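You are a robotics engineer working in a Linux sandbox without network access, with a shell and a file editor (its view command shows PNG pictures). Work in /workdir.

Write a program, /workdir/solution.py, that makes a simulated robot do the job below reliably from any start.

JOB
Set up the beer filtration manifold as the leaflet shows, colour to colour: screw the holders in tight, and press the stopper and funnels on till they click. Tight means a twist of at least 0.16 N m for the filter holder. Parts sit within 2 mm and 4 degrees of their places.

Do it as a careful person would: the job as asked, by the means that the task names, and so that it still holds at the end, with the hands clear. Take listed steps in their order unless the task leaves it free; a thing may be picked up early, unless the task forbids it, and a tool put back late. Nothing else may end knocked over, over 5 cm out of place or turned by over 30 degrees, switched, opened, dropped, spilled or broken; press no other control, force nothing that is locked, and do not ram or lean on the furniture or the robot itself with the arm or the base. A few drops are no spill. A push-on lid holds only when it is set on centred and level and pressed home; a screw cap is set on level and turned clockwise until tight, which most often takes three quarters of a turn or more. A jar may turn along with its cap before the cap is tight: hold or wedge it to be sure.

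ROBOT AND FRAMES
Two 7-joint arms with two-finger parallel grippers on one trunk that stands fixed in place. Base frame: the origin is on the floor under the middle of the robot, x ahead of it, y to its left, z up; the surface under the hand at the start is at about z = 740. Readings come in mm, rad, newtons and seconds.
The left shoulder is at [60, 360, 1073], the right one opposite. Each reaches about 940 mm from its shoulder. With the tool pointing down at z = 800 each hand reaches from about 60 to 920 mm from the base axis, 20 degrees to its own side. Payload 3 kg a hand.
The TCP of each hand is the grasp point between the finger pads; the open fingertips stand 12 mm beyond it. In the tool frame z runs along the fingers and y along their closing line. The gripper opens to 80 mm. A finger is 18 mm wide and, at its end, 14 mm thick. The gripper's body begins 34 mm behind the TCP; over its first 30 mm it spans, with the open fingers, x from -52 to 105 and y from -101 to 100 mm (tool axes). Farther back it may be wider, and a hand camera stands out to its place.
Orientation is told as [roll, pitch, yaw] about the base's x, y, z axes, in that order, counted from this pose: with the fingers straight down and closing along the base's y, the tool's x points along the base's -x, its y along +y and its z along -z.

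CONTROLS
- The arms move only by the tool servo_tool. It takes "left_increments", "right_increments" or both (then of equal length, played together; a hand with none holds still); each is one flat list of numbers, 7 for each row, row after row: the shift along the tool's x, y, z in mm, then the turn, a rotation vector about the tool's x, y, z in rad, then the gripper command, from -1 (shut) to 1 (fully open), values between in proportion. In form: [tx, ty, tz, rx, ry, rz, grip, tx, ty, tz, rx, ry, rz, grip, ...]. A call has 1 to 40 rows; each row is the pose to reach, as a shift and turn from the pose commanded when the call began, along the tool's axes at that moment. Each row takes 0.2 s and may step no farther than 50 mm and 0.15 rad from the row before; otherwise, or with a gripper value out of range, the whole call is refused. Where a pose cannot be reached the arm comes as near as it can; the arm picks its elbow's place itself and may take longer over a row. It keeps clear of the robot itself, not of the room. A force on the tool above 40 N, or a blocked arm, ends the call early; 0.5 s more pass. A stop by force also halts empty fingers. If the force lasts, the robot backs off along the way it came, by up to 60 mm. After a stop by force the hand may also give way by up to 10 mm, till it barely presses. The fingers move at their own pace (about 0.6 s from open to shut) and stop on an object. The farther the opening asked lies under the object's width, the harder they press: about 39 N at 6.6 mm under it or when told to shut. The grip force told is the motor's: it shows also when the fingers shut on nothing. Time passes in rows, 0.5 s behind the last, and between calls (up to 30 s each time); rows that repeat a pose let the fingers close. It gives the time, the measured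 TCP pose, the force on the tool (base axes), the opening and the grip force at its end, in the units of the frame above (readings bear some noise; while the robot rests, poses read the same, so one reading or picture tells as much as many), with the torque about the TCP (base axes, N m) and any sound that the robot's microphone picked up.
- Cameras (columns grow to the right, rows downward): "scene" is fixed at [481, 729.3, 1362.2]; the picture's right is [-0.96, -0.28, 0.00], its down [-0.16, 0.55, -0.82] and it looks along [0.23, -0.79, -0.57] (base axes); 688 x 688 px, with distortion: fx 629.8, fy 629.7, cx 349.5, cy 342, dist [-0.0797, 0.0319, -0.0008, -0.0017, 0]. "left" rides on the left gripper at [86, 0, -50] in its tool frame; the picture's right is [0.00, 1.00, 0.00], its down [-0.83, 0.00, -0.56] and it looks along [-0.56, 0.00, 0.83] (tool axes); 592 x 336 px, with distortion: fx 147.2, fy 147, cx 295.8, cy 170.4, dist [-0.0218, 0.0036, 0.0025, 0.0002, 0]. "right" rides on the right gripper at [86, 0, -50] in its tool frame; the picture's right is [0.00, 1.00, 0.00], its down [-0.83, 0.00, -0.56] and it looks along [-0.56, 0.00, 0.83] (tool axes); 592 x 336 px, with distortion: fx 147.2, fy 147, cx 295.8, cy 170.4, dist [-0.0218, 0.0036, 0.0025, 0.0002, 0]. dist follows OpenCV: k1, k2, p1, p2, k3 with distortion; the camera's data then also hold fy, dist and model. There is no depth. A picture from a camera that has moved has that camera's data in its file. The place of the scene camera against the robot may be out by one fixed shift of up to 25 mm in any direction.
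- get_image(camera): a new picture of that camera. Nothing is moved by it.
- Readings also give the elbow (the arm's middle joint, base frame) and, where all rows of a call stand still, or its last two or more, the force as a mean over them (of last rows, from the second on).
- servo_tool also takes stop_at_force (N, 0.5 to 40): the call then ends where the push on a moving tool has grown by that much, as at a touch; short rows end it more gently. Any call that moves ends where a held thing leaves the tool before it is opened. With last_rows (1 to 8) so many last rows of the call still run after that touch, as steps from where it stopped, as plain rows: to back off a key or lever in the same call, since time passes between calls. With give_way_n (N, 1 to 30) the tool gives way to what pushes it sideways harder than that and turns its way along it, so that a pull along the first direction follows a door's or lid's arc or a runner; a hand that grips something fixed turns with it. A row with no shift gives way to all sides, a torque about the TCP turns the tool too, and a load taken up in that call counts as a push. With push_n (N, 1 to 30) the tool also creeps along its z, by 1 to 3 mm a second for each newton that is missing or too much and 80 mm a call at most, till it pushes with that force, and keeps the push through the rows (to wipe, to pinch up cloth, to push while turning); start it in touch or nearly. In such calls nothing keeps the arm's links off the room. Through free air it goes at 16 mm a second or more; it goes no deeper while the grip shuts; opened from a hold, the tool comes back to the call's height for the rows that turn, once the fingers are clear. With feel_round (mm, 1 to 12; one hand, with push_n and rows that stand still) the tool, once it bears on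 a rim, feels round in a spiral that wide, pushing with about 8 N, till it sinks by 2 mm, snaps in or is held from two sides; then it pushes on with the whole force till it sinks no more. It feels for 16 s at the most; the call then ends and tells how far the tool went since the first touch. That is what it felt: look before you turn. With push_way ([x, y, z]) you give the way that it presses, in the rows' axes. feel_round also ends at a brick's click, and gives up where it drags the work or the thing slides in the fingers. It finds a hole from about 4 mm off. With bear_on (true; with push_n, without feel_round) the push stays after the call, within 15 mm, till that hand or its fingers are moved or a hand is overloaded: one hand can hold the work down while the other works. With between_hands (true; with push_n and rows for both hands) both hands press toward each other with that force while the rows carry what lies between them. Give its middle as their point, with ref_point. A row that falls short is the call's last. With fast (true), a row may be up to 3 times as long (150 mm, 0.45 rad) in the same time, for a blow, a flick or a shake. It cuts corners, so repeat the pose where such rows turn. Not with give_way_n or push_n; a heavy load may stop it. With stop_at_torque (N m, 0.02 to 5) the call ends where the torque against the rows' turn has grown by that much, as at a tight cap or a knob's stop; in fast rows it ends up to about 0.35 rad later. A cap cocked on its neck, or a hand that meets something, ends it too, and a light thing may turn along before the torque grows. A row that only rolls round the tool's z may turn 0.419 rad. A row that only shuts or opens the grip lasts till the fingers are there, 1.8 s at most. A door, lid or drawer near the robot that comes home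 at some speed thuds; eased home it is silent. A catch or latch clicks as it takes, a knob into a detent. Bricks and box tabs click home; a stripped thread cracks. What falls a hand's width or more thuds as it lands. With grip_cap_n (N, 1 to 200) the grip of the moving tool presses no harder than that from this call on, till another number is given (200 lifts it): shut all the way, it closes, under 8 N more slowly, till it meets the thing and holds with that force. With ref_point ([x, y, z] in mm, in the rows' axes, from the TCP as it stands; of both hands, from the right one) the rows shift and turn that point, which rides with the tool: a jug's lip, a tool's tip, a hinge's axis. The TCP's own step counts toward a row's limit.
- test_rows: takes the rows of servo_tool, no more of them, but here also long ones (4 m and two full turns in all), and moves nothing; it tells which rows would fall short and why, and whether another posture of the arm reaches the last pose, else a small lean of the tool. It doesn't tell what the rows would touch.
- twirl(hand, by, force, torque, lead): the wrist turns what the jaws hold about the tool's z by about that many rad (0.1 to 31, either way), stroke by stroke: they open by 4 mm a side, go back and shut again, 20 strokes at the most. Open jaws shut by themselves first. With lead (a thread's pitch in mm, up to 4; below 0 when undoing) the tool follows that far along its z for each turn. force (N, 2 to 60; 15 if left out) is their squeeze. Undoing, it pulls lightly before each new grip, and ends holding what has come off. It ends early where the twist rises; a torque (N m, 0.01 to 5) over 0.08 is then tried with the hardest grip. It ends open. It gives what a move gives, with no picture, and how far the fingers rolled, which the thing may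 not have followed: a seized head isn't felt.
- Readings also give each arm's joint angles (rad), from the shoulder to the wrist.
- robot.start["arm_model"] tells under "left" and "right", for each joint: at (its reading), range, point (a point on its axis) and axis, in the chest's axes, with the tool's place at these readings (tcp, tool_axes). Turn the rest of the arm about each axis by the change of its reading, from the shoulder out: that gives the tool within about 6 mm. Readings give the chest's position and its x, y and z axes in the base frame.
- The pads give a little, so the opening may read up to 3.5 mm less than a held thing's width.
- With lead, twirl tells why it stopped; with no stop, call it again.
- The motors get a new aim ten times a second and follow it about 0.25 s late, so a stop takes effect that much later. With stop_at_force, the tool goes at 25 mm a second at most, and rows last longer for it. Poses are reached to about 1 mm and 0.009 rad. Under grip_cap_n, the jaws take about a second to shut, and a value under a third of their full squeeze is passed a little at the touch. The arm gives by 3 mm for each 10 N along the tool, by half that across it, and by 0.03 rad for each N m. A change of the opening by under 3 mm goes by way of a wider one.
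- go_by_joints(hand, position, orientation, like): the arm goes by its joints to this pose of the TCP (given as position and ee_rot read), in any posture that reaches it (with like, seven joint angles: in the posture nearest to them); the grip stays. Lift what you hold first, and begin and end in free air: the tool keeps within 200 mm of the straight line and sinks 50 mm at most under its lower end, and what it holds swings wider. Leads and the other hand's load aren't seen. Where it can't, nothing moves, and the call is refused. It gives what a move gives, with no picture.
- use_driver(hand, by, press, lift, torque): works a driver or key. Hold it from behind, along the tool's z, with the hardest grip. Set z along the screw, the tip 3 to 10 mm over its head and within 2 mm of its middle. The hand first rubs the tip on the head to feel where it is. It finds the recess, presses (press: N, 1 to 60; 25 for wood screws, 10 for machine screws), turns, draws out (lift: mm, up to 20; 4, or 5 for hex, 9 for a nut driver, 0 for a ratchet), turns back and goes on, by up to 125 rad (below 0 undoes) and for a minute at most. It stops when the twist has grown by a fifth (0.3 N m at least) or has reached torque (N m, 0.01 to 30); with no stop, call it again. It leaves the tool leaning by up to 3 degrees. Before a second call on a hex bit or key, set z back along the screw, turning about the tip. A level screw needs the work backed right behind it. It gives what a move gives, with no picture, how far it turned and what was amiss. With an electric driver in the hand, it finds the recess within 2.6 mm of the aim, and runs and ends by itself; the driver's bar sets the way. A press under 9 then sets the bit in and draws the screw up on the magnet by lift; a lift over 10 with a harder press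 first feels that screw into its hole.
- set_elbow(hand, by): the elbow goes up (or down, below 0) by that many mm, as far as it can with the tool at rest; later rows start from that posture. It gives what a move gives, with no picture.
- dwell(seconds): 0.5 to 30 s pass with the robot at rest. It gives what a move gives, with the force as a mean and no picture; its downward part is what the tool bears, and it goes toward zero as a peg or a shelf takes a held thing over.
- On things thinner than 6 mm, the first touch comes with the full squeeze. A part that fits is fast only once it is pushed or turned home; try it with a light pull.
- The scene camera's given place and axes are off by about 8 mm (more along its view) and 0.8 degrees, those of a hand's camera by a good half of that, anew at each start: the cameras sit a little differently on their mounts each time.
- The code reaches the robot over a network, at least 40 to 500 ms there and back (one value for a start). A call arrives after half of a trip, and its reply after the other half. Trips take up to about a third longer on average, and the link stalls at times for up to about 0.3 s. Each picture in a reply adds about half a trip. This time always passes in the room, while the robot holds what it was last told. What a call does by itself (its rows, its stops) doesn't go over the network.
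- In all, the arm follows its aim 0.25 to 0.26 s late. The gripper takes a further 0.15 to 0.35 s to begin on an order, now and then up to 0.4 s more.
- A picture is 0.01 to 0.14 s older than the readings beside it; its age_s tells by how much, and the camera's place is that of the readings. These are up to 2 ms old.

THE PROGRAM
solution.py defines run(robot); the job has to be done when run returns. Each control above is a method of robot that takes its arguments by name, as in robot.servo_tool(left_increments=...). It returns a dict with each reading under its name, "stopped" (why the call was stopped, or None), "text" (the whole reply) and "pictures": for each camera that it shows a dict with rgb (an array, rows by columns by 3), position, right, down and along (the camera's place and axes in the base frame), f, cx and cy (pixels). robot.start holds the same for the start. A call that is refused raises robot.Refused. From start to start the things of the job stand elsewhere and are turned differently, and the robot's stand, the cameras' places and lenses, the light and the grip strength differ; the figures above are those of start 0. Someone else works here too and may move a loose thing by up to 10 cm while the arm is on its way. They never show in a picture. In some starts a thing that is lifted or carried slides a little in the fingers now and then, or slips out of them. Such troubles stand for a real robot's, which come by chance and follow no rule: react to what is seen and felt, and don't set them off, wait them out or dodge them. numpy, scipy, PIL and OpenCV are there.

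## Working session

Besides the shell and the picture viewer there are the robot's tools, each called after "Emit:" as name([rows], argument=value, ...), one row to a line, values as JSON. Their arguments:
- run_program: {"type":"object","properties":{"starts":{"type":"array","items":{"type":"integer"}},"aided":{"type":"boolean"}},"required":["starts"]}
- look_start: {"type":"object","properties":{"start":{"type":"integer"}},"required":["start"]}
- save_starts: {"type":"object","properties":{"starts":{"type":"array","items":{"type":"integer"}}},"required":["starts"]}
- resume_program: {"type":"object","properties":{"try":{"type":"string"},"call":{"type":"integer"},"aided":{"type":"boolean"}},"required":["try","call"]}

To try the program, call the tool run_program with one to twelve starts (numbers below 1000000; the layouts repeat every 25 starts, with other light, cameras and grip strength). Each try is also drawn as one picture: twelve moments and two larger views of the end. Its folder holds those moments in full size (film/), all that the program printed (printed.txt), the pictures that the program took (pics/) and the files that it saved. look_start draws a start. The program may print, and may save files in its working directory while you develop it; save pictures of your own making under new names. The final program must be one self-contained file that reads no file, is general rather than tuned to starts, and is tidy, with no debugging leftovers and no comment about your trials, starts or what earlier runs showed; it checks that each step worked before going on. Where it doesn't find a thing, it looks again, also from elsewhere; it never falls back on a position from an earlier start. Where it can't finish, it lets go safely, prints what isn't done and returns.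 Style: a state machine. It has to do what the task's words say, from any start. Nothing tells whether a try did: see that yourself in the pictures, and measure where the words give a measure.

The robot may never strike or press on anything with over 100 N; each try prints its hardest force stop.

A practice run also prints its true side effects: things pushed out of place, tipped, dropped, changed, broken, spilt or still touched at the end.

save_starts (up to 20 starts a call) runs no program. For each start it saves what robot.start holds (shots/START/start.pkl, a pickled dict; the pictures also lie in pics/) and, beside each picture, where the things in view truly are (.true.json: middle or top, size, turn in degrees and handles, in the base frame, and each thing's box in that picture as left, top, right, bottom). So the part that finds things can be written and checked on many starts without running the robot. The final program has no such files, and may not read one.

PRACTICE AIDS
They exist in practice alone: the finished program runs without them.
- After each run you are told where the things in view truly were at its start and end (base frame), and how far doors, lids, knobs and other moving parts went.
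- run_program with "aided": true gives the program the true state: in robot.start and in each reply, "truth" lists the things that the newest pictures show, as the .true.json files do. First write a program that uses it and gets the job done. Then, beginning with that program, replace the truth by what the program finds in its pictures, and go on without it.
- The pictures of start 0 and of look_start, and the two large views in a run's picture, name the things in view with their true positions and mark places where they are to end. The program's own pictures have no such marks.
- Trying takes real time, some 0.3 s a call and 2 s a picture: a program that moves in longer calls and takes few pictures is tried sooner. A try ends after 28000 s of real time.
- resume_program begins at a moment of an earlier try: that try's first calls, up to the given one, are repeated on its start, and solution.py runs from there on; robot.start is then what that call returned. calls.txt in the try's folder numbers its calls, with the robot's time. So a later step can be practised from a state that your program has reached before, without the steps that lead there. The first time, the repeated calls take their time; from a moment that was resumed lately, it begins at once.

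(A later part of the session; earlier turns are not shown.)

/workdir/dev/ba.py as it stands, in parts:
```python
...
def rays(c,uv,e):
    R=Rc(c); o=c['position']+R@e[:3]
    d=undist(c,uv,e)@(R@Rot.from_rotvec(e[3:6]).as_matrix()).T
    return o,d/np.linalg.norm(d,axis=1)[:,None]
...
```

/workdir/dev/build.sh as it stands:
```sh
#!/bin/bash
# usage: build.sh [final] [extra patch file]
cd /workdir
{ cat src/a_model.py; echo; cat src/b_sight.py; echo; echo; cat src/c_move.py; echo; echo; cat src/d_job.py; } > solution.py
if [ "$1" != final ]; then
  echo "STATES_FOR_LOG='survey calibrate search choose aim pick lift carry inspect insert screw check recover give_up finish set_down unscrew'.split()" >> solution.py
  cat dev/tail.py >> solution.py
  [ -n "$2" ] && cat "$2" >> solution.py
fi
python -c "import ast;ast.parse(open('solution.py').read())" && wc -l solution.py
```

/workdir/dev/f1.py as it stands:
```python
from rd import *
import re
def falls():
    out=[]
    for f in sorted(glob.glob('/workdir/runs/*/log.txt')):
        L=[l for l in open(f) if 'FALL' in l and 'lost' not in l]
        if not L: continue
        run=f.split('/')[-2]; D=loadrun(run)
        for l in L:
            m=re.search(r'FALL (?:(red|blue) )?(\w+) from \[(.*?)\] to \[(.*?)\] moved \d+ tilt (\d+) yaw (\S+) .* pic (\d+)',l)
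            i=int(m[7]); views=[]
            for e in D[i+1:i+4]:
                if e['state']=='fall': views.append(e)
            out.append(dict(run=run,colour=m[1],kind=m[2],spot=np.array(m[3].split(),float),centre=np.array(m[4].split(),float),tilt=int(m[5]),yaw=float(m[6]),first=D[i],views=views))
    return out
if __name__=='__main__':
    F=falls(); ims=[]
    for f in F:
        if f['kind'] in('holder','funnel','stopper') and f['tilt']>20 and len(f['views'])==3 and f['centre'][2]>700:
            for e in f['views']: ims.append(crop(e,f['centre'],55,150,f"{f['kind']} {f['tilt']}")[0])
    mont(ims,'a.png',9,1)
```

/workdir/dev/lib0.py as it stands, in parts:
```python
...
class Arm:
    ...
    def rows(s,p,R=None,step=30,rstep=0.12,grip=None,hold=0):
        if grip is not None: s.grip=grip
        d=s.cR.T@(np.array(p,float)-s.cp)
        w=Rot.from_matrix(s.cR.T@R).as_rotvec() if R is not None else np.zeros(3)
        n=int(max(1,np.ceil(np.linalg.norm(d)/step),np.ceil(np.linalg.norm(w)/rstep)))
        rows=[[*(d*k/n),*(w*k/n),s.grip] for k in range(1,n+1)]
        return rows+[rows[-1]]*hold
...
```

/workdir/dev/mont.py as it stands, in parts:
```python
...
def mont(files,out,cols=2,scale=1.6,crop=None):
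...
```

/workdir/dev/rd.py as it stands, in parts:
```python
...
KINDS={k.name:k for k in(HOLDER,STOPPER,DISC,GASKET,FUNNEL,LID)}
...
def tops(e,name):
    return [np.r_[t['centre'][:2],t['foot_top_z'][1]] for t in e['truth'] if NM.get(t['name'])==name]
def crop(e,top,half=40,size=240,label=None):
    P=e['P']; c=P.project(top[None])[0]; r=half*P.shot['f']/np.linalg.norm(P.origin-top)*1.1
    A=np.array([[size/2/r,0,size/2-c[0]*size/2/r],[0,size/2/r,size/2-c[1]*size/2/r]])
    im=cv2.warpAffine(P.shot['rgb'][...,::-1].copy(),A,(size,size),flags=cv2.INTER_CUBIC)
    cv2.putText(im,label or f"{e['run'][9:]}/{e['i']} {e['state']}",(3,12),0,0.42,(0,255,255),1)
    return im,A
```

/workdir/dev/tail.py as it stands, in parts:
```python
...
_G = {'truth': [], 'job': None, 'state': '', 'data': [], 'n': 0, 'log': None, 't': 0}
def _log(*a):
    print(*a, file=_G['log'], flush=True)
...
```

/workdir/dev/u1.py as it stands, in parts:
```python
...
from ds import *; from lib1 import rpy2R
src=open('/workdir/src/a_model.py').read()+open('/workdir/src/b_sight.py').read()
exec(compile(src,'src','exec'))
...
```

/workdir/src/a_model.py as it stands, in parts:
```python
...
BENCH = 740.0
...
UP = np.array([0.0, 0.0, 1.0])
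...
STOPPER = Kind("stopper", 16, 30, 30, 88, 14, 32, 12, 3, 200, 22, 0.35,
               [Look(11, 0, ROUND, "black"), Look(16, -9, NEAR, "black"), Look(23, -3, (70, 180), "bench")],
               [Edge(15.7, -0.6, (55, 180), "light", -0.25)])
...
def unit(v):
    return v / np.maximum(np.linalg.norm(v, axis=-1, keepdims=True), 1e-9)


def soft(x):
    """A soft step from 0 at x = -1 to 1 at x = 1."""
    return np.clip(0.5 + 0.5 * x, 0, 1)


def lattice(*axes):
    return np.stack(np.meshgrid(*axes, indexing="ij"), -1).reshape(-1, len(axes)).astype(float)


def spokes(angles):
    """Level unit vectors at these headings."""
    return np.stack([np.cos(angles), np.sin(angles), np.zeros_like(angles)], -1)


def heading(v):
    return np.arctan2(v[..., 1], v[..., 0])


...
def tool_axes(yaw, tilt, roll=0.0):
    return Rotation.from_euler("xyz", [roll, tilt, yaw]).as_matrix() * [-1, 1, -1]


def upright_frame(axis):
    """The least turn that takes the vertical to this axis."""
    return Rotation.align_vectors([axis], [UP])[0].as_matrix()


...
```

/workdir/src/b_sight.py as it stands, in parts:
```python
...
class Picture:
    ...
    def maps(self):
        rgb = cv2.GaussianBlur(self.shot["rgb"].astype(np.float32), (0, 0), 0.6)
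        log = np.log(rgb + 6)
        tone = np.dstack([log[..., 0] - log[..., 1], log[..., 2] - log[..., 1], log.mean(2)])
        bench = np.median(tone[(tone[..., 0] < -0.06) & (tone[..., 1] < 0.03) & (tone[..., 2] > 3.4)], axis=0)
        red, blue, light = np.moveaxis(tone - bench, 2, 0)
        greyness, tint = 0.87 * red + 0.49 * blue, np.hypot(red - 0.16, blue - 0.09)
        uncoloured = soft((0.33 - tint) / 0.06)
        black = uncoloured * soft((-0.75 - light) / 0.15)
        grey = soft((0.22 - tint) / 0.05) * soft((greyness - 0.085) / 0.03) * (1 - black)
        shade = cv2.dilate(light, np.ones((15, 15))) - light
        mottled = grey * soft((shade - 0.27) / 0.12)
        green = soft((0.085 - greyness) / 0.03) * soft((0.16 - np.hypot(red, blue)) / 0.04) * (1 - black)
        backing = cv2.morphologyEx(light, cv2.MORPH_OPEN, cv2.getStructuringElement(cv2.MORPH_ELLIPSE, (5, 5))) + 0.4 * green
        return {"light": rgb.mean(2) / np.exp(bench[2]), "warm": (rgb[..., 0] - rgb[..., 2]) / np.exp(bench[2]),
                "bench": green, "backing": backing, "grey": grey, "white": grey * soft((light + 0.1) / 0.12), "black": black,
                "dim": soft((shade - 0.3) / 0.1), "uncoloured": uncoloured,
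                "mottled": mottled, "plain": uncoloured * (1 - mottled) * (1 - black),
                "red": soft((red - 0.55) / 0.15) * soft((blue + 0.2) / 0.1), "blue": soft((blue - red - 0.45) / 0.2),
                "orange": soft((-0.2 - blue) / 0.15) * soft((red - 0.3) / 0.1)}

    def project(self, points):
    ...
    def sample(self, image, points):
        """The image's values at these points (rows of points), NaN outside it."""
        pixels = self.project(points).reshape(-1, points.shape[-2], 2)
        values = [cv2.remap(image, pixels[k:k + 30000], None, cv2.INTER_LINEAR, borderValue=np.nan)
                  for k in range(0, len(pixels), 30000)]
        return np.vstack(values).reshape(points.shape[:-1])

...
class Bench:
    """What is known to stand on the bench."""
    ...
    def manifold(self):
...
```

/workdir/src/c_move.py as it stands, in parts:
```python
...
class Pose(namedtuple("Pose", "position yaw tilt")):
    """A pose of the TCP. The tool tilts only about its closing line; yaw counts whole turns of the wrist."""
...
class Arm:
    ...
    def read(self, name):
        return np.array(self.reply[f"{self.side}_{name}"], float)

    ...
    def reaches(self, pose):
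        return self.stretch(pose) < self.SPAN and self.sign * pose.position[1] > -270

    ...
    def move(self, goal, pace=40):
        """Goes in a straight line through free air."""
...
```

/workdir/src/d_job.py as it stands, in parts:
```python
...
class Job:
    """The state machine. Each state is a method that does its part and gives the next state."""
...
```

```bash
cd /workdir && grep -h FALL runs/019*/log.txt | awk '{$1="";print}' | sed 's/from \[[^]]*\] //; s/yaw [^ ]* //; s/ pic.*//' | sed 's/^ \(red\|blue\) //;s/^ //' | sort | sed 's/to \[[^ ]* *[^ ]* *\([0-9]*\)\.\]/z\1/' | cut -c1-80; grep -h "stopped in row.*held thing left" -B1 runs/019*/log.txt | grep '#' | cut -c1-150
```

```text
disc to [ 569. -326. 750.] moved 9 tilt 0 rel [ -41. -315.8]
disc to [ 591. -227. 757.] moved 7 tilt 0 rel [ -19. -216.8]
disc to [ 592. -162. 744.] moved 53 tilt 180 rel [ 32.1 -202. ]
disc to [ 597. -101. 744.] moved 60 tilt 0 rel [ -63.1 -191.2]
disc to [ 598. -141. 744.] moved 3 tilt 0 rel [ 38.1 -181.1]
disc to [ 600. -252. 747.] moved 5 tilt 11 rel [ -10. -241.8]
disc to [ 602. -124. 749.] moved 72 tilt 18 rel [ -58.1 -214.2]
disc to [ 623. -211. 751.] moved 14 tilt 29 rel [ 13. -200.8]
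disc to [ 708. -148. 744.] moved 3 tilt 0 rel [ 48.1 -87.8]
disc to [ 735. -198. 744.] moved 53 tilt 180 rel [ 75.1 -137.8]
disc z744 moved 2 tilt 0 rel [ 43.1 -99.1]
disc z744 moved 176 tilt 180 rel [125.1 170. ]
funnel lost
funnel z768 moved 110 tilt 91 rel [-199.9 382.9]
funnel z768 moved 98 tilt 91 rel [-164.9 213. ]
funnel z768 moved 76 tilt 91 rel [-137. 131.2]
funnel z779 moved 16 tilt 0 rel [-171.9 349.2]
funnel z781 moved 26 tilt 3 rel [-53. 136.2]
funnel z768 moved 191 tilt 91 rel [ 20.1 314. ]
funnel z779 moved 59 tilt 112 rel [ 41.1 -30.1]
funnel z779 moved 17 tilt 0 rel [ 89. 143.2]
funnel z779 moved 21 tilt 0 rel [61.1 23.2]
gasket to [ 471. -161. 742.] moved 104 tilt 0 rel [ -88.9 -201. ]
gasket to [ 504. -125. 742.] moved 78 tilt 180 rel [-106. -114.8]
gasket to [ 536. -230. 753.] moved 5 tilt 14 rel [ -74. -219.8]
gasket to [ 554. -168. 747.] moved 36 tilt 167 rel [ -5.9 -208.1]
gasket to [ 559. -226. 753.] moved 1 tilt 11 rel [-101.1 -316.2]
gasket to [ 579. -162. 760.] moved 9 tilt 125 rel [ -31. -151.8]
gasket to [ 584. -168. 747.] moved 6 tilt 11 rel [ 24.1 -208.1]
gasket to [ 688. -277. 755.] moved 46 tilt 180 rel [ 28.1 -216.8]
gasket z23 moved 1589 tilt 90 rel [-838.9 1221. ]
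gasket z742 moved 47 tilt 0 rel [-58. 56.2]
gasket z742 moved 9 tilt 0 rel [-50.1 -95.2]
gasket z772 moved 51 tilt 120 rel [ 61.1 -37.8]
holder to [ 730. -110. 763.] moved 100 tilt 180 rel [ 70.1 -49.8]
holder z763 moved 248 tilt 90 rel [-172. 337.2]
holder z761 moved 203 tilt 59 rel [-126. 90.2]
holder z763 moved 8 tilt 0 rel [ 29.1 164.9]
holder z763 moved 302 tilt 180 rel [ 44.1 -68. ]
holder z787 moved 6 tilt 0 rel [ 98.1 336. ]
holder z769 moved 8 tilt 0 rel [101.1 202.9]
holder z763 moved 114 tilt 180 rel [ 3.1 241.2]
holder z763 moved 54 tilt 90 rel [37.9 10.8]
holder z763 moved 40 tilt 90 rel [ 75.9 205.8]
holder z763 moved 166 tilt 90 rel [181. 13.2]
holder z763 moved 543 tilt 90 rel [373. 418.2]
lid to [ 527. -115. 752.] moved 132 tilt 0 rel [-132.9 -54.8]
lid to [ 584. -209. 752.] moved 2 tilt 0 rel [ -75.9 -148.8]
lid to [ 602. -101. 824.] moved 14 tilt 0 rel [ -8. -90.8]
lid z752 moved 10 tilt 0 rel [-158.9 51.9]
lid z752 moved 8 tilt 0 rel [-58.9 -55. ]
lid z752 moved 7 tilt 0 rel [-51.9 41.9]
lid z752 moved 8 tilt 0 rel [-47.9 6. ]
lid z752 moved 5 tilt 0 rel [-62. -48.8]
lid z752 moved 28 tilt 0 rel [-58. -4.8]
lid z752 moved 6 tilt 0 rel [-50. 30.2]
stopper to [ 541. -300. 755.] moved 2 tilt 0 rel [-118.9 -239.8]
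stopper z755 moved 28 tilt 70 rel [-104.9 6. ]
stopper z755 moved 51 tilt 70 rel [-92. 115.2]
stopper z755 moved 5 tilt 0 rel [ 72.1 -61.1]
stopper z755 moved 4 tilt 0 rel [ 47.9 -53.2]
stopper z756 moved 155 tilt 90 rel [151. 102.2]
      #171 t314 servo r n8 {'stop_at_force': 10} p[ 761.4 -340.1  797. ] r[0.002, -0.003, 0.019] F[-0.1 -0.3  0. ] w33.6  
      #172 t316 servo r n6  p[ 761.7 -340.7  866.1] r[0.003, -0.005, 0.019] F[-0.3 -0.8 -0.6] w1.3 stopped in row 6 (right hand): the held thing left 
      #208 t381 servo r n8 {'stop_at_force': 10} p[ 627.4 -221.5  797.6] r[0.002, 0.0, 0.079] F[ 0.1  0.  -0.5] w33.9  
      #209 t383 servo r n6  p[ 626.8 -222.5  864.2] r[-0.002, 0.005, 0.078] F[-0.1  0.5  0.5] w19.5 stopped in row 6 (right hand): the held thing left
      #342 t620 servo l n8 {'stop_at_force': 10} p[424.2 125.1 842.6] r[0.0, 0.004, -0.257] F[-0.2  0.2  0.3] w52.8  
      #343 t622 servo l n7  p[423.5 124.3 926.9] r[-0.002, -0.007, -0.257] F[ 0.6  0.3 -0.3] w0.2 stopped in row 7 (left hand): the held thing left th
```

```bash
cd /workdir/dev && cat > f2.py <<'E'
from f1 import *
import time
from scipy.optimize import differential_evolution
BODY={'holder':[(22.5,-11,'grey'),(23,-28,'own'),(12,-46,'grey')],'funnel':[(26.5,-60,'grey'),(28,-78,'own')],'stopper':[(16,-16,'own'),(12,-30,'own')]}
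def render(body, origins, rays, tops, axes):
    """For each pose and ray, which of the stacked cylinders it meets first; -1 for none."""
    start = origins - tops[:, None]
    height, climb = np.einsum("nrj,nj->nr", start, axes), axes @ rays.T + 1e-6
    a, b = 1.0001 - climb ** 2, (start * rays).sum(2) - height * climb
    c = (start ** 2).sum(2) - height ** 2
    entries, upper = [np.full(a.shape, 1e5)], 0
    for r, lower, _ in body:
        half = np.sqrt(np.maximum(b * b - a * (c - r * r), 0))
        ends = (upper - height) / climb, (lower - height) / climb
        entry, exit_ = np.maximum((-b - half) / a, np.minimum(*ends)), np.minimum((-b + half) / a, np.maximum(*ends))
        entries.append(np.where(entry < exit_, entry, np.inf)); upper = lower
    return np.argmin(entries, 0) - 1
def fit_body(pictures, kind, colour, centre, posts, reach=30, n=26, dbg=False):
    body = BODY[kind.name]
    grid = lattice(*2 * [np.linspace(-1, 1, n) * (0.6 * kind.height + reach)])
    seen = []
    for pic in pictures:
        points = centre + grid @ upright_frame(unit(pic.origin - centre))[:, :2].T
        veil = pic.veil(posts)
        seen.append(np.column_stack([np.tile(pic.origin, (len(points), 1)), unit(points - pic.origin), *(pic.sample(pic.maps[name] + veil, points) for name in (colour, "grey"))]))
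    seen = np.vstack(seen); seen = seen[np.isfinite(seen).all(1)].astype(np.float32)
    own, grey = seen[:, 6], seen[:, 7]
    coloured = np.array([c == 'own' for *_, c in body] + [False]); plain = np.array([c != 'own' for *_, c in body] + [False])
    def pose(x):
        axes = spokes(x[3]) * np.sin(x[4])[..., None] + UP * np.cos(x[4])[..., None]
        return centre + x[:3].T + axes * kind.height / 2, axes
    def cost(x):
        hit = render(body, seen[:, :3], seen[:, 3:6], *map(np.float32, pose(x)))
        a, g = coloured[hit], plain[hit]
        both = a @ own
        return -both / (a.sum(1) + own.sum() - both + 5) * (0.3 + 0.7 * (g @ grey + 1) / (g.sum(1) + 1))
    r = differential_evolution(cost, [(-reach, reach)] * 2 + [(BENCH + 12 - centre[2], BENCH + 60 - centre[2]), (-4, 4), (0, np.pi)], popsize=20, maxiter=50, tol=0, seed=0, vectorized=True, updating='deferred', polish=False)
    return -r.fun, *pose(r.x)
def draw(e,kind,top,axis,centre,label):
    im,A=crop(e,centre,60,200,label); P=e['P']; Fm=upright_frame(axis); up=0
    for r,lo,_ in BODY[kind.name]:
        for z in(up,lo):
            px=P.project(top+(r*spokes(np.linspace(0,6.283,40))+z*UP)@Fm.T)@A[:,:2].T+A[:,2]
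            cv2.polylines(im,[np.int32(px*8)],True,(0,255,0),1,cv2.LINE_AA,3)
        up=lo
    return im
if __name__=='__main__':
    F=falls(); ims=[]; rng=np.random.default_rng(0)
    for f in F:
        if f['kind'] in BODY and len(f['views'])==3 and f['centre'][2]>700:
            kind=KINDS[f['kind']]; t0=time.time(); e=f['views'][0]
            b=Bench(); b.middle,b.bearing=e['middle'],e['bearing']
            posts=np.vstack([b.manifold()]+[np.r_[t[:2],KINDS[k].radius,t[2]] for k,c,t,p in e['tops'] if t is not None and np.linalg.norm(t[:2]-f['centre'][:2])>1 and t[2]>720])
            c=np.r_[f['centre'][:2]+rng.uniform(-8,8,2),BENCH+25]
            s,top,axis=fit_body([v['P'] for v in f['views']],kind,f['colour'] or 'black',c,posts,18,30)
            tilt=np.degrees(np.arccos(axis[2]))
            print(f['run'][2:],f['kind'],f"true {f['tilt']} fit {tilt:.0f} s{s:.2f} d",top-axis*kind.height/2-f['centre'],f"{time.time()-t0:.1f}s")
            if f['tilt']>20: ims.append(draw(e,kind,top,axis,f['centre'],f"{f['tilt']} {tilt:.0f} {s:.2f}"))
    mont(ims,'a.png',7,1)
E
python f2.py
```

```text
8_start1 holder true 90 fit 84 s0.73 d [ 0.55 -2.01 -1.27] 3.8s
8_start1 stopper true 0 fit 173 s0.84 d [0.7  0.54 7.33] 3.4s
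8_start1 funnel true 91 fit 88 s0.85 d [ 1.08 -0.07 -0.13] 3.2s
8_start2 holder true 59 fit 56 s0.66 d [ 0.01  0.96 -1.17] 3.4s
8_start2 stopper true 0 fit 8 s0.87 d [ 1.38  0.4  -2.02] 2.3s
8_start2 funnel true 0 fit 0 s0.19 d [-0.38  0.14 -2.97] 2.2s
8_start3 holder true 90 fit 93 s0.66 d [-2.3  -0.93  0.  ] 3.1s
8_start3 holder true 180 fit 178 s0.79 d [ 0.52 -0.36 -0.96] 3.8s
8_start3 stopper true 0 fit 3 s0.86 d [ 0.33 -0.12 -2.23] 2.9s
8_start3 funnel true 0 fit 42 s0.12 d [ -9.12 -15.69 -26.17] 3.6s
8_start3 funnel true 91 fit 89 s0.84 d [-0.45 -0.19 -0.99] 2.8s
8_start4 holder true 31 fit 25 s0.70 d [-0.79  1.03  0.79] 3.6s
8_start4 holder true 0 fit 3 s0.47 d [ 1.69 -1.32 -3.15] 2.3s
8_start4 stopper true 70 fit 69 s0.81 d [ 1.09  1.17 -1.59] 3.0s
8_start4 funnel true 91 fit 88 s0.86 d [-0.6  -0.57  0.65] 3.6s
8_start4 funnel true 91 fit 88 s0.88 d [0.93 0.13 0.46] 3.0s
8_start6 holder true 0 fit 2 s0.55 d [-0.45 -0.26 -0.23] 3.8s
8_start6 stopper true 0 fit 1 s0.93 d [ 0.9   0.11 -1.76] 3.8s
8_start6 funnel true 91 fit 88 s0.85 d [ 0.42 -0.69 -1.19] 4.1s
8_start6 funnel true 114 fit 112 s0.81 d [-0.18 -0.89  0.15] 3.8s
8_start7 holder true 0 fit 2 s0.41 d [-0.11  0.14 -0.86] 3.9s
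8_start7 holder true 27 fit 24 s0.48 d [ 11.78   5.5  -30.2 ] 1.0s
8_start7 stopper true 0 fit 177 s0.87 d [0.5  0.73 6.95] 3.6s
8_start7 funnel true 0 fit 2 s0.20 d [ 0.91 -0.55 -1.79] 3.4s
9_start11 holder true 180 fit 179 s0.77 d [-0.06  0.34 -2.2 ] 3.0s
9_start11 holder true 180 fit 126 s0.53 d [ 0.75  0.71 -3.67] 1.9s
9_start11 stopper true 0 fit 172 s0.87 d [0.55 0.41 5.79] 3.4s
9_start11 funnel true 0 fit 1 s0.26 d [ 0.06 -2.13 -4.73] 1.4s
9_start11 funnel true 0 fit 0 s0.26 d [ 0.05  0.33 -2.83] 3.4s
9_start12 holder true 0 fit 4 s0.42 d [ 0.26 -1.13 -0.43] 3.4s
9_start12 holder true 180 fit 176 s0.78 d [-0.75 -0.02 -0.51] 1.7s
9_start12 stopper true 70 fit 135 s0.81 d [-1.84  1.63 -2.95] 2.5s
9_start12 funnel true 91 fit 89 s0.84 d [-0.9   0.48  1.08] 2.7s
9_start12 funnel true 91 fit 88 s0.88 d [-0.03 -1.27 -0.86] 3.4s
9_start14 holder true 90 fit 162 s0.31 d [-8.68 -5.08 29.2 ] 1.5s
9_start14 stopper true 90 fit 91 s0.78 d [ 1.29  0.09 -3.89] 3.1s
9_start14 funnel true 91 fit 88 s0.87 d [ 0.02  0.96 -0.09] 3.3s
9_start15 holder true 90 fit 86 s0.74 d [ 0.4  -1.46 -1.04] 3.2s
9_start15 holder true 90 fit 89 s0.73 d [-3.02 -0.53 -3.57] 1.4s
9_start15 stopper true 0 fit 134 s0.58 d [-3.82  0.42  8.82] 2.8s
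9_start16 holder true 0 fit 1 s0.37 d [-0.49 -0.65 -2.18] 3.0s
9_start16 holder true 0 fit 2 s0.44 d [ 0.72 -0.47 -2.  ] 3.4s
9_start16 stopper true 0 fit 176 s0.87 d [ 1.03 -0.28  6.87] 2.7s
9_start16 funnel true 91 fit 89 s0.88 d [ 0.97 -0.86 -1.03] 3.2s
9_start16 funnel true 112 fit 105 s0.75 d [ -8.89 -10.69  -4.54] 1.4s
9_start18 holder true 59 fit 57 s0.66 d [-1.55 -0.19 -0.53] 3.6s
9_start18 holder true 90 fit 80 s0.68 d [-3.29  0.15 -1.46] 3.3s
9_start18 stopper true 70 fit 160 s0.82 d [-0.48  0.8  -2.38] 2.3s
9_start18 funnel true 3 fit 1 s0.28 d [ 1.48 -0.8  -3.77] 1.8s
9_start18 funnel true 0 fit 2 s0.30 d [ 1.08  0.14 -3.26] 3.3s
```

View /workdir/dev/a.png

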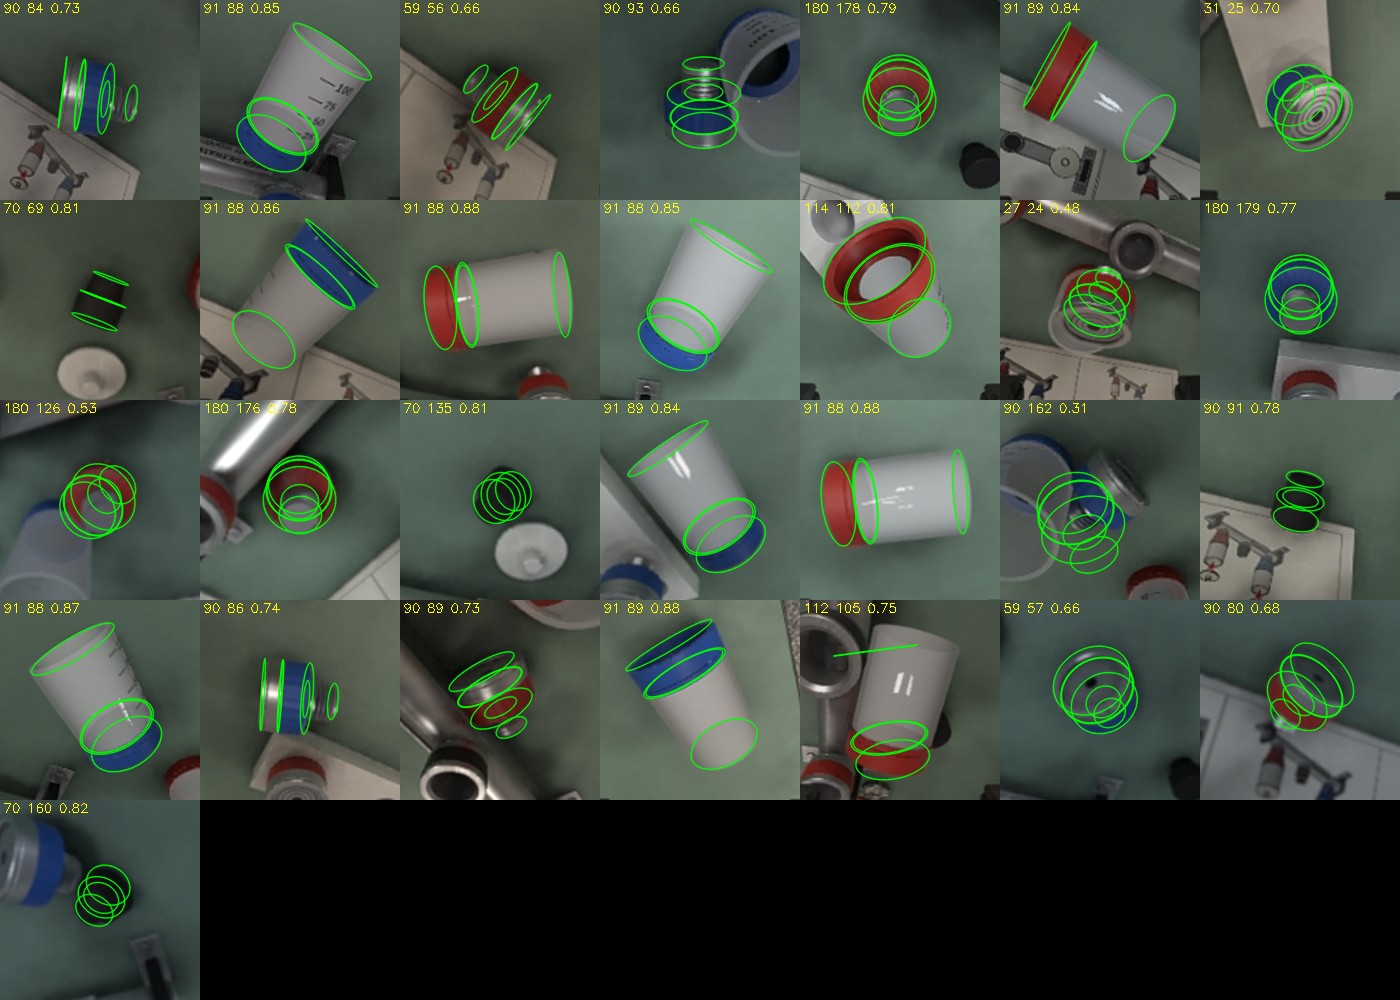

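```bash
cd /workdir/dev && python - <<'E'
s=open('f2.py').read()
a=s.index("    def pose(x):"); b=s.index("def draw")
s=s[:a]+'''    rims = np.array([(r, z) for (r, lower, _), upper in zip(body, [0] + [c[1] for c in body]) for z in (upper, lower)])
    def pose(x):
        axes = spokes(x[3]) * np.sin(x[4])[..., None] + UP * np.cos(x[4])[..., None]
        top = x[:3].T + np.r_[centre[:2], BENCH] + axes * [1, 1, 0] * kind.height / 2
        return top + UP * (np.stack([np.sin(x[4]), -np.cos(x[4])], -1) @ rims.T).max(-1, keepdims=True), axes
    def cost(x):
        hit = render(body, seen[:, :3], seen[:, 3:6], *map(np.float32, pose(x)))
        a, g = coloured[hit], plain[hit]
        both = a @ own
        return -both / (a.sum(1) + own.sum() - both + 5) * (0.3 + 0.7 * (g @ grey + 1) / (g.sum(1) + 1)) + 0.01*np.sqrt(x[2])
    bounds=[(-reach, reach)] * 2 + [(0, 30), (-4, 4), (0, np.pi)]
    if dbg:
        bounds[2]=(0,0.01); bounds[4]=(np.radians(dbg[0]),np.radians(dbg[0])+.001)
        r = differential_evolution(cost, bounds, popsize=10, maxiter=25, tol=0, seed=0, vectorized=True, updating='deferred', polish=False)
        return -r.fun, *pose(r.x)
    rs=[]
    for lo,hi in [(0,.8),(.8,2.3),(2.3,np.pi)]:
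        bounds[4]=(lo,hi)
        rs.append(differential_evolution(cost, bounds, popsize=12, maxiter=40, tol=0, seed=0, vectorized=True, updating='deferred', polish=False))
    r=min(rs,key=lambda r:r.fun); global ALT; ALT=[round(-float(r.fun),2) for r in rs]
    return -r.fun, *pose(r.x)
'''+s[b:]
s=s.replace('f"{time.time()-t0:.1f}s")','f"{time.time()-t0:.1f}s",ALT)')
open('f2.py','w').write(s)
E
cat > f3.py <<'E'
import f2
from f2 import *
F=[f for f in falls() if f['kind']=='stopper' and f['tilt']>20]
for body in [[(16,-16,'own'),(12,-30,'own')],[(16,-16,'own'),(11,-30,'own')],[(16,-14,'own'),(11,-30,'own')],[(16,-18,'own'),(11,-30,'own')],[(16,-18,'own'),(12,-30,'own')],[(16,-20,'own'),(12,-30,'own')],[(15.5,-17,'own'),(10.5,-30,'own')],[(16.5,-17,'own'),(11.5,-30,'own')]]:
    BODY['stopper']=body; S=[]
    for f in F:
        S.append(fit_body([v['P'] for v in f['views']],STOPPER,'black',f['centre'],np.zeros((0,4)),8,40,dbg=[f['tilt']])[0])
    print(body,np.round(S,3),np.mean(S))
E
python f3.py
```

```text
[(16, -16, 'own'), (12, -30, 'own')] [0.81 0.77 0.76 0.76] 0.7725759278172436
[(16, -16, 'own'), (11, -30, 'own')] [0.82 0.78 0.77 0.77] 0.7846806754602719
[(16, -14, 'own'), (11, -30, 'own')] [0.81 0.77 0.76 0.77] 0.7766217801186692
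[(16, -18, 'own'), (11, -30, 'own')] [0.81 0.77 0.77 0.77] 0.779896478391034
[(16, -18, 'own'), (12, -30, 'own')] [0.81 0.76 0.76 0.76] 0.7723809534006042
[(16, -20, 'own'), (12, -30, 'own')] [0.8  0.76 0.75 0.76] 0.7669274959477668
[(15.5, -17, 'own'), (10.5, -30, 'own')] [0.81 0.78 0.78 0.77] 0.7823145961918458
[(16.5, -17, 'own'), (11.5, -30, 'own')] [0.81 0.76 0.75 0.77] 0.7739168810657355
```

```bash
cd /workdir/dev && sed -i "s/'stopper':\[(16,-16,'own'),(12,-30,'own')\]/'stopper':[(16,-16,'own'),(11,-30,'own')]/" f2.py && cat > f4.py <<'E'
import f2
from f2 import *
F=[f for f in falls() if f['kind']=='stopper']
ims=[]
for f in F:
    s,top,axis=fit_body([v['P'] for v in f['views']],STOPPER,'black',f['centre'],np.zeros((0,4)),8,40)
    print(f['tilt'],round(np.degrees(np.arccos(axis[2]))),f2.ALT,top-axis*15-f['centre'])
    if f['tilt']>20:
        for e in f['views']:
            im,A=crop(e,f['centre'],30,200); ims.append(np.uint8(np.clip(im*2.0,0,255)))
            m=cv2.warpAffine(e['P'].maps['black'],A,(200,200)); ims.append(np.uint8(np.dstack([m]*3)*255))
mont(ims,'a.png',6,1)
E
python f4.py
```

```text
0 0 [0.83, 0.77, 0.82] [0.99 0.24 0.01]
0 0 [0.86, 0.81, 0.82] [0.5  0.41 0.03]
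0 0 [0.87, 0.82, 0.86] [0.07 0.01 0.05]
70 69 [0.74, 0.82, 0.76] [0.5  0.82 0.62]
0 0 [0.92, 0.83, 0.87] [ 0.92 -0.01  0.  ]
0 0 [0.88, 0.79, 0.85] [0.14 0.44 0.01]
0 0 [0.87, 0.8, 0.86] [0.88 0.27 0.03]
70 70 [0.73, 0.78, 0.77] [0.58 0.34 0.42]
90 89 [0.72, 0.77, 0.75] [0.37 0.38 0.02]
0 136 [0.57, 0.57, 0.57] [-6.06  0.71  6.91]
0 0 [0.9, 0.84, 0.88] [ 0.48 -0.11  0.  ]
70 68 [0.7, 0.77, 0.74] [-0.29  0.64  0.79]
```

View /workdir/dev/a.png

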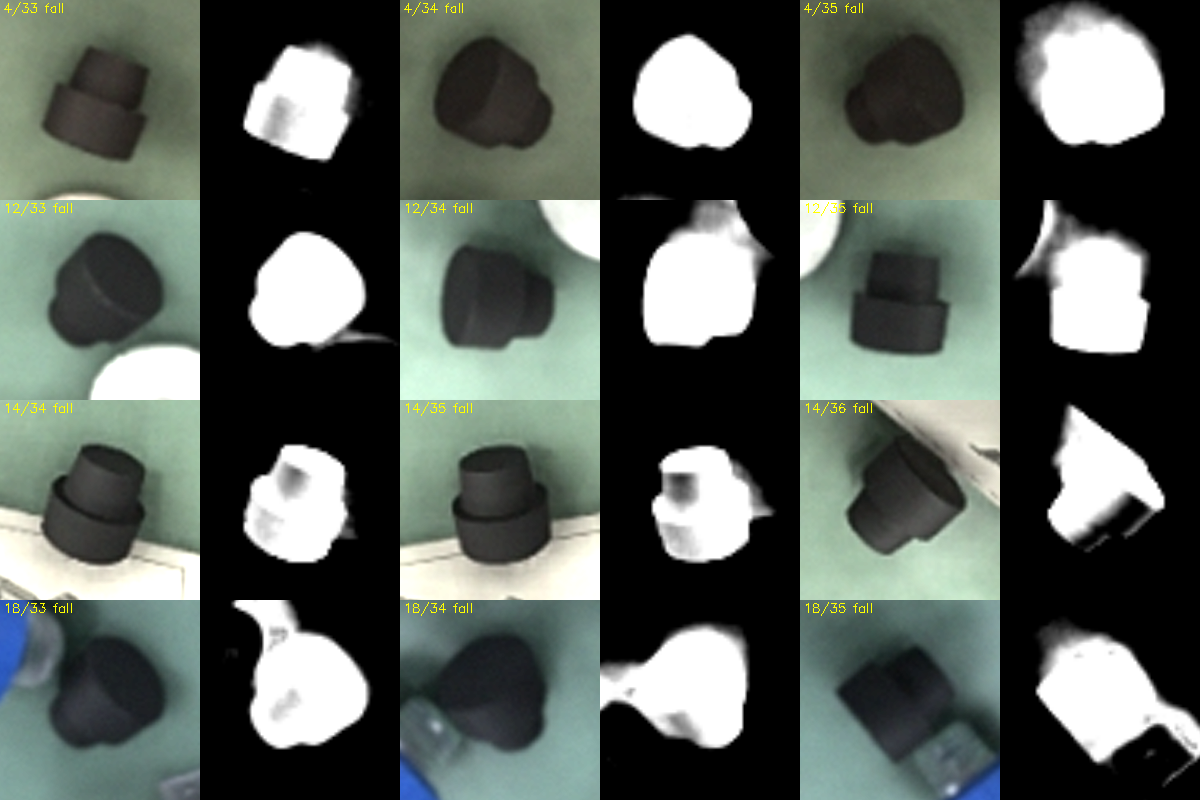

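```bash
cd /workdir/dev && python - <<'E'
s=open('/workdir/src/b_sight.py').read()
s=s.replace('''"dim": soft(''','''"rubber": uncoloured * soft((greyness - 0.08) / 0.03) * soft((-0.45 - light) / 0.15),
                "dim": soft(''')
open('/workdir/src/b_sight.py','w').write(s)
E
sed -i "s/'black'/'rubber'/g" f4.py f2.py && python f4.py && python f2.py | awk '{$1="";print}' | grep -v stopper | sort | cut -c1-90
```

```text
0 0 [0.85, 0.77, 0.81] [0.39 0.18 0.08]
0 0 [0.85, 0.78, 0.8] [-0.1   0.77  0.06]
0 0 [0.86, 0.78, 0.82] [-0.41 -0.98  0.08]
70 71 [0.77, 0.86, 0.81] [0.08 0.77 0.53]
0 0 [0.86, 0.78, 0.82] [0.19 0.19 0.03]
0 0 [0.85, 0.78, 0.82] [-0.33 -0.26  0.1 ]
0 1 [0.76, 0.73, 0.75] [0.92 0.58 0.12]
70 70 [0.74, 0.81, 0.78] [ 1.23 -0.5   0.44]
90 80 [0.82, 0.87, 0.83] [ 0.68 -0.5  -0.07]
0 0 [0.9, 0.8, 0.84] [-0.28 -0.01  0.08]
0 0 [0.84, 0.78, 0.81] [0.41 0.34 0.03]
70 70 [0.68, 0.76, 0.73] [-0.09 -1.01  0.44]
 funnel true 0 fit 0 s0.19 d [ 0.36 -0.39 0.33] 4.7s [0.19, 0.08, 0.05]
 funnel true 0 fit 0 s0.27 d [ 1.47 -0.28 0.07] 3.4s [0.27, 0.07, 0.04]
 funnel true 0 fit 1 s0.18 d [-0.03 0.05 0.5 ] 3.4s [0.18, 0.08, 0.08]
 funnel true 0 fit 1 s0.20 d [ 0.09 -0.11 0.29] 4.6s [0.2, 0.07, 0.05]
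 funnel true 0 fit 1 s0.23 d [ 0.01 -0.58 0.46] 2.3s [0.23, 0.09, 0.07]
 funnel true 0 fit 1 s0.25 d [-0.69 0.68 0.33] 4.4s [0.25, 0.06, 0.04]
 funnel true 112 fit 109 s0.75 d [-5.55 -4.22 -1.39] 1.9s [0.27, 0.75, 0.61]
 funnel true 114 fit 112 s0.80 d [-0.17 -0.85 0.21] 4.8s [0.2, 0.8, 0.56]
 funnel true 3 fit 2 s0.27 d [ 0.7 0.27 -1.12] 2.6s [0.27, 0.08, 0.05]
 funnel true 91 fit 88 s0.87 d [ 0.79 -0.03 1.12] 4.2s [0.35, 0.87, 0.24]
 funnel true 91 fit 89 s0.81 d [ 0.5 -0.9 0.95] 6.6s [0.35, 0.81, 0.26]
 funnel true 91 fit 89 s0.83 d [-1.64 0.54 0.75] 3.7s [0.44, 0.83, 0.24]
 funnel true 91 fit 89 s0.85 d [-0.79 -0.65 0.94] 4.1s [0.46, 0.85, 0.22]
 funnel true 91 fit 89 s0.85 d [0.09 0.65 0.44] 3.5s [0.39, 0.85, 0.23]
 funnel true 91 fit 89 s0.86 d [ 0.72 -0.6 0.6 ] 4.2s [0.38, 0.86, 0.29]
 funnel true 91 fit 90 s0.82 d [ 0.57 -0.67 1.39] 4.5s [0.4, 0.82, 0.23]
 funnel true 91 fit 90 s0.82 d [ 1.81 -0.56 0.12] 3.8s [0.39, 0.82, 0.34]
 funnel true 91 fit 90 s0.85 d [ 0.31 -1.22 0.08] 4.0s [0.34, 0.85, 0.24]
 holder true 0 fit 0 s0.41 d [-0.19 0.26 0.05] 3.4s [0.41, 0.13, 0.11]
 holder true 0 fit 2 s0.36 d [-0.55 -0.08 0.43] 3.5s [0.36, 0.12, 0.09]
 holder true 0 fit 2 s0.51 d [-0.8 -0.17 -0.28] 6.0s [0.51, 0.17, 0.2]
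 holder true 0 fit 3 s0.35 d [ 0.03 1.75 -1.07] 5.7s [0.35, 0.14, 0.13]
 holder true 0 fit 3 s0.43 d [ 0.92 -0.86 -2.16] 4.3s [0.43, 0.13, 0.11]
 holder true 0 fit 5 s0.38 d [-0.37 -1.46 -0.07] 3.6s [0.38, 0.17, 0.16]
 holder true 180 fit 172 s0.50 d [-1.45 0.63 2.82] 2.3s [0.38, 0.34, 0.5]
 holder true 180 fit 179 s0.74 d [-0.12 -0.06 0.21] 4.3s [0.22, 0.25, 0.74]
 holder true 180 fit 179 s0.76 d [ 0.41 -0.26 0.25] 5.8s [0.24, 0.27, 0.76]
 holder true 180 fit 180 s0.76 d [-0.93 -0.01 0.13] 2.5s [0.35, 0.39, 0.76]
 holder true 27 fit 29 s0.41 d [ 12.22 6.12 -34.25] 1.8s [0.41, 0.36, 0.4]
 holder true 31 fit 26 s0.67 d [-0.63 1.8 -1.29] 5.6s [0.67, 0.47, 0.25]
 holder true 59 fit 58 s0.64 d [-1.43 0.03 1.49] 4.5s [0.55, 0.64, 0.31]
 holder true 59 fit 59 s0.63 d [-0.37 -0.41 1.35] 5.5s [0.54, 0.63, 0.36]
 holder true 90 fit 101 s0.38 d [-2.5 -4.29 3.85] 2.0s [0.3, 0.38, 0.3]
 holder true 90 fit 87 s0.72 d [ 1.01 -0.82 0.39] 4.8s [0.34, 0.72, 0.37]
 holder true 90 fit 90 s0.64 d [-0.92 0.22 0.09] 4.6s [0.4, 0.64, 0.41]
 holder true 90 fit 90 s0.72 d [-0.26 -0.66 0.32] 5.6s [0.38, 0.72, 0.37]
 holder true 90 fit 92 s0.65 d [-1.65 -0.86 0.44] 4.2s [0.28, 0.65, 0.42]
 holder true 90 fit 92 s0.71 d [-2.56 0.38 0.34] 2.2s [0.38, 0.71, 0.43]
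```

```bash
cd /workdir && cat > dev/p_reach.py <<'E'
def run(robot):
    _G['log'] = open('log.txt', 'w')
    job = Job(robot); arm = job.arms[0]
    for j in robot.start['arm_model']['left']['joints'] if 'joints' in robot.start['arm_model']['left'] else []: _log(j['range'])
    _log(robot.start['arm_model']['left'])
    first = True
    for x, y in [(400, 300), (400, 0), (620, 300), (620, 0), (750, 200)]:
        p = np.array([x, y, 770.]); ahead = heading(p - arm.shoulder)
        arm.move(Pose(np.array([x, y, 1000.]), ahead, 0)) if x < 700 else None
        _log('at', x, y)
        for tilt in (-0.8, -0.5, 0.5, 0.8, 1.1):
            line = ''
            for d in np.arange(-3.2, 1.61, 0.4):
                goal = Pose(p, ahead + d, tilt); start = arm.angles; axes = tool_axes(*start)
                turn = np.r_[goal.yaw, goal.tilt, 0] - start; rows = []
                mid = np.r_[p[:2], 880] - arm.position
                for u in (0.25, 0.5, 0.75, 1):
                    rows += [*(u * mid @ axes), *Rotation.from_matrix(axes.T @ tool_axes(*(start + u * turn))).as_rotvec(), 1]
                rows += [*((p - arm.position) @ axes), *rows[-4:]]
                r = robot.test_rows(left_increments=[float(v) for v in rows])
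                ok = 'short' not in r['text'].split('\n')[0] or 'no row' in r['text']
                if first or (not ok and np.random.rand() < 0.15): _log('   ', round(d, 1), tilt, r['text'][:300].replace('\n', ' | '), list(r) if first else ''); first = False
                line += ('o' if ok else 'X') + ('.' if arm.reaches(goal) else 's') + ' '
            _log(f'{tilt:5}', line)
E
dev/build.sh dev dev/p_reach.py
```

```text
1289 solution.py
```

Emit:
run_program(starts=[0])

```text
start 0: the program ran to its end; ended at 59 s after 329 calls; force stops 0; side effects: none; picture: runs/020_start0/film.png
truly, at the start (base frame, mm): sintered disc middle [748.0, -336.0, 757.0], turned -89.0 degrees; gasket ring middle [678.0, -338.0, 755.0], turned -89.0 degrees; funnel lid middle [615.0, -72.0, 752.0], turned -107.0 degrees; sintered disc middle [749.0, -420.0, 757.0], turned -89.0 degrees; gasket ring middle [679.0, -422.0, 755.0], turned -89.0 degrees; funnel lid middle [519.0, -6.0, 752.0], turned 151.0 degrees; filter holder middle [717.0, 335.0, 769.0], turned -95.0 degrees; filter funnel middle [865.0, 295.0, 779.0], turned -142.0 degrees; filter holder middle [709.0, 245.0, 769.0], turned -95.0 degrees; filter funnel middle [599.0, 115.0, 779.0], turned 15.0 degrees; rubber stopper middle [513.0, -175.0, 755.0], turned 64.0 degrees; drying board middle [713.0, -379.0, 746.0], turned -89.0 degrees; socket block middle [713.0, 290.0, 752.0], turned -95.0 degrees
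truly, at the end (base frame, mm): sintered disc middle [748.0, -336.0, 757.0], turned -89.0 degrees; gasket ring middle [678.0, -338.0, 755.0], turned -89.0 degrees; funnel lid middle [615.0, -72.0, 752.0], turned -107.0 degrees; sintered disc middle [749.0, -420.0, 757.0], turned -89.0 degrees; gasket ring middle [679.0, -422.0, 755.0], turned -89.0 degrees; funnel lid middle [519.0, -6.0, 752.0], turned 151.0 degrees; filter holder middle [717.0, 335.0, 769.0], turned -95.0 degrees; filter funnel middle [865.0, 295.0, 779.0], turned -142.0 degrees; filter holder middle [709.0, 245.0, 769.0], turned -95.0 degrees; filter funnel middle [599.0, 115.0, 779.0], turned 15.0 degrees; rubber stopper middle [513.0, -175.0, 755.0], turned 64.0 degrees; manifold leaflet middle [934.0, -47.0, 873.0], turned -95.0 degrees; socket block middle [713.0, 290.0, 752.0], turned -95.0 degrees; drying board middle [713.0, -379.0, 746.0], turned -89.0 degrees
```

```bash
cd /workdir && cut -c1-330 runs/020_start0/log.txt | head -70
```

```text
{'at': [0.38554, -0.1206, 0.09512, 2.24764, 0.01344, 1.01439, 0.47281], 'range': [[-2.86234, 2.86234], [-1.72788, 1.72788], [-2.86234, 2.86234], [0.10472, 3.03687], [-2.86234, 2.86234], [-0.57596, 3.12414], [-3.64774, 2.07694]], 'point': [[60.0, 360.0, 0.0], [60.0, 360.0, 0.0], [24.8, 374.3, 313.7], [97.4, 336.4, 323.6], [425.9,
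at 400 300
    -3.2 -0.8 left hand would fall short: row 5 (row 5: joint 2, 7 at its end (1 is at the shoulder); short by 87.0 mm and 0.0 rad; another posture of the arm reaches the last pose) ['stopped', 'text', 'left hand would fall short', 'pictures']
 -0.8 X. o. o. o. o. o. o. o. X. o. o. o. o. 
 -0.5 X. o. o. o. o. o. o. o. o. o. o. o. o. 
  0.5 o. o. o. o. o. o. o. o. o. o. o. o. o. 
    -3.2 0.8 left hand would fall short: row 5 (row 5: joint 5 at its end (1 is at the shoulder); short by 46.0 mm and 0.0 rad; no clear posture reaches the last pose from here; it does with the tool turned by [0.175, -0.035, 0.192] rad about the base axes) 
  0.8 X. o. o. o. o. o. o. o. o. o. o. o. o. 
  1.1 X. o. o. o. o. o. o. o. o. o. o. o. o. 
at 400 0
 -0.8 X. o. o. o. o. o. o. o. o. o. o. o. o. 
 -0.5 X. o. o. o. o. o. o. o. o. o. o. o. o. 
  0.5 o. o. o. o. o. o. o. X. o. o. o. o. o. 
  0.8 o. o. o. o. o. o. X. X. X. o. o. o. o. 
  1.1 X. o. o. o. o. o. X. X. X. o. o. o. o. 
at 620 300
 -0.8 X. o. o. o. o. o. o. o. o. o. o. o. o. 
    -3.2 -0.5 left hand would fall short: row 4, 5 (row 4: joint 2, 7 at its end (1 is at the shoulder); short by 2.0 mm and 0.297 rad; another posture of the arm reaches the last pose) 
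 -0.5 X. o. o. o. o. o. o. o. o. o. o. o. o. 
  0.5 o. o. o. o. o. o. o. o. o. o. o. o. o. 
  0.8 o. o. o. o. o. o. o. o. o. o. o. o. o. 
  1.1 X. o. o. o. o. o. o. o. os o. o. o. o. 
at 620 0
 -0.8 Xs Xs os o. o. o. o. o. o. o. o. X. X. 
 -0.5 X. o. o. o. o. o. o. o. o. o. o. o. o. 
  0.5 o. o. o. o. o. o. o. o. o. o. o. o. o. 
    -2.0 0.8 left hand would fall short: row 4, 5 (row 4: the arm would meet the other arm; short by 21.0 mm and 0.401 rad; another posture of the arm reaches the last pose) 
    -0.4 0.8 left hand would fall short: row 4, 5 (row 4: the arm is stretched; short by 15.0 mm and 0.122 rad; no clear posture reaches the last pose from here; it does with the tool turned by [-0.157, -0.419, -0.262] rad about the base axes) 
    0.4 0.8 left hand would fall short: row 4, 5 (row 4: the arm is stretched; short by 16.0 mm and 0.122 rad; no clear posture reaches the last pose from here; it does with the tool turned by [-0.087, -0.524, 0.0] rad about the base axes) 
  0.8 o. o. o. X. X. X. Xs Xs Xs Xs os o. o. 
    -0.0 1.1 left hand would fall short: row 3, 4, 5 (row 3: the arm is stretched; short by 21.0 mm and 0.192 rad; no clear posture reaches the last pose from here) 
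  1.1 X. X. X. X. X. X. Xs Xs Xs Xs Xs o. o. 
at 750 200
 -0.8 Xs Xs Xs os o. o. o. o. o. o. o. o. o. 
 -0.5 Xs Xs os o. o. o. o. o. o. o. o. o. o. 
  0.5 o. o. o. o. o. o. o. Xs Xs Xs o. o. o. 
    -0.8 0.8 left hand would fall short: row 4, 5 (row 4: the arm is stretched; short by 51.0 mm and 0.175 rad; no clear posture reaches the last pose from here; it does with the tool turned by [-0.192, -0.419, -0.262] rad about the base axes) 
    -0.4 0.8 left hand would fall short: row 3, 4, 5 (row 3: the arm is stretched; short by 10.0 mm and 0.035 rad; no clear posture reaches the last pose from here) 
  0.8 o. o. o. o. o. o. Xs Xs Xs Xs Xs o. o. 
    0.4 1.1 left hand would fall short: row 3, 4, 5 (row 3: the arm is stretched; short by 57.0 mm and 0.279 rad; no clear posture reaches the last pose from here) 
  1.1 X. o. o. o. o. Xs Xs Xs Xs Xs Xs Xs o. 
```

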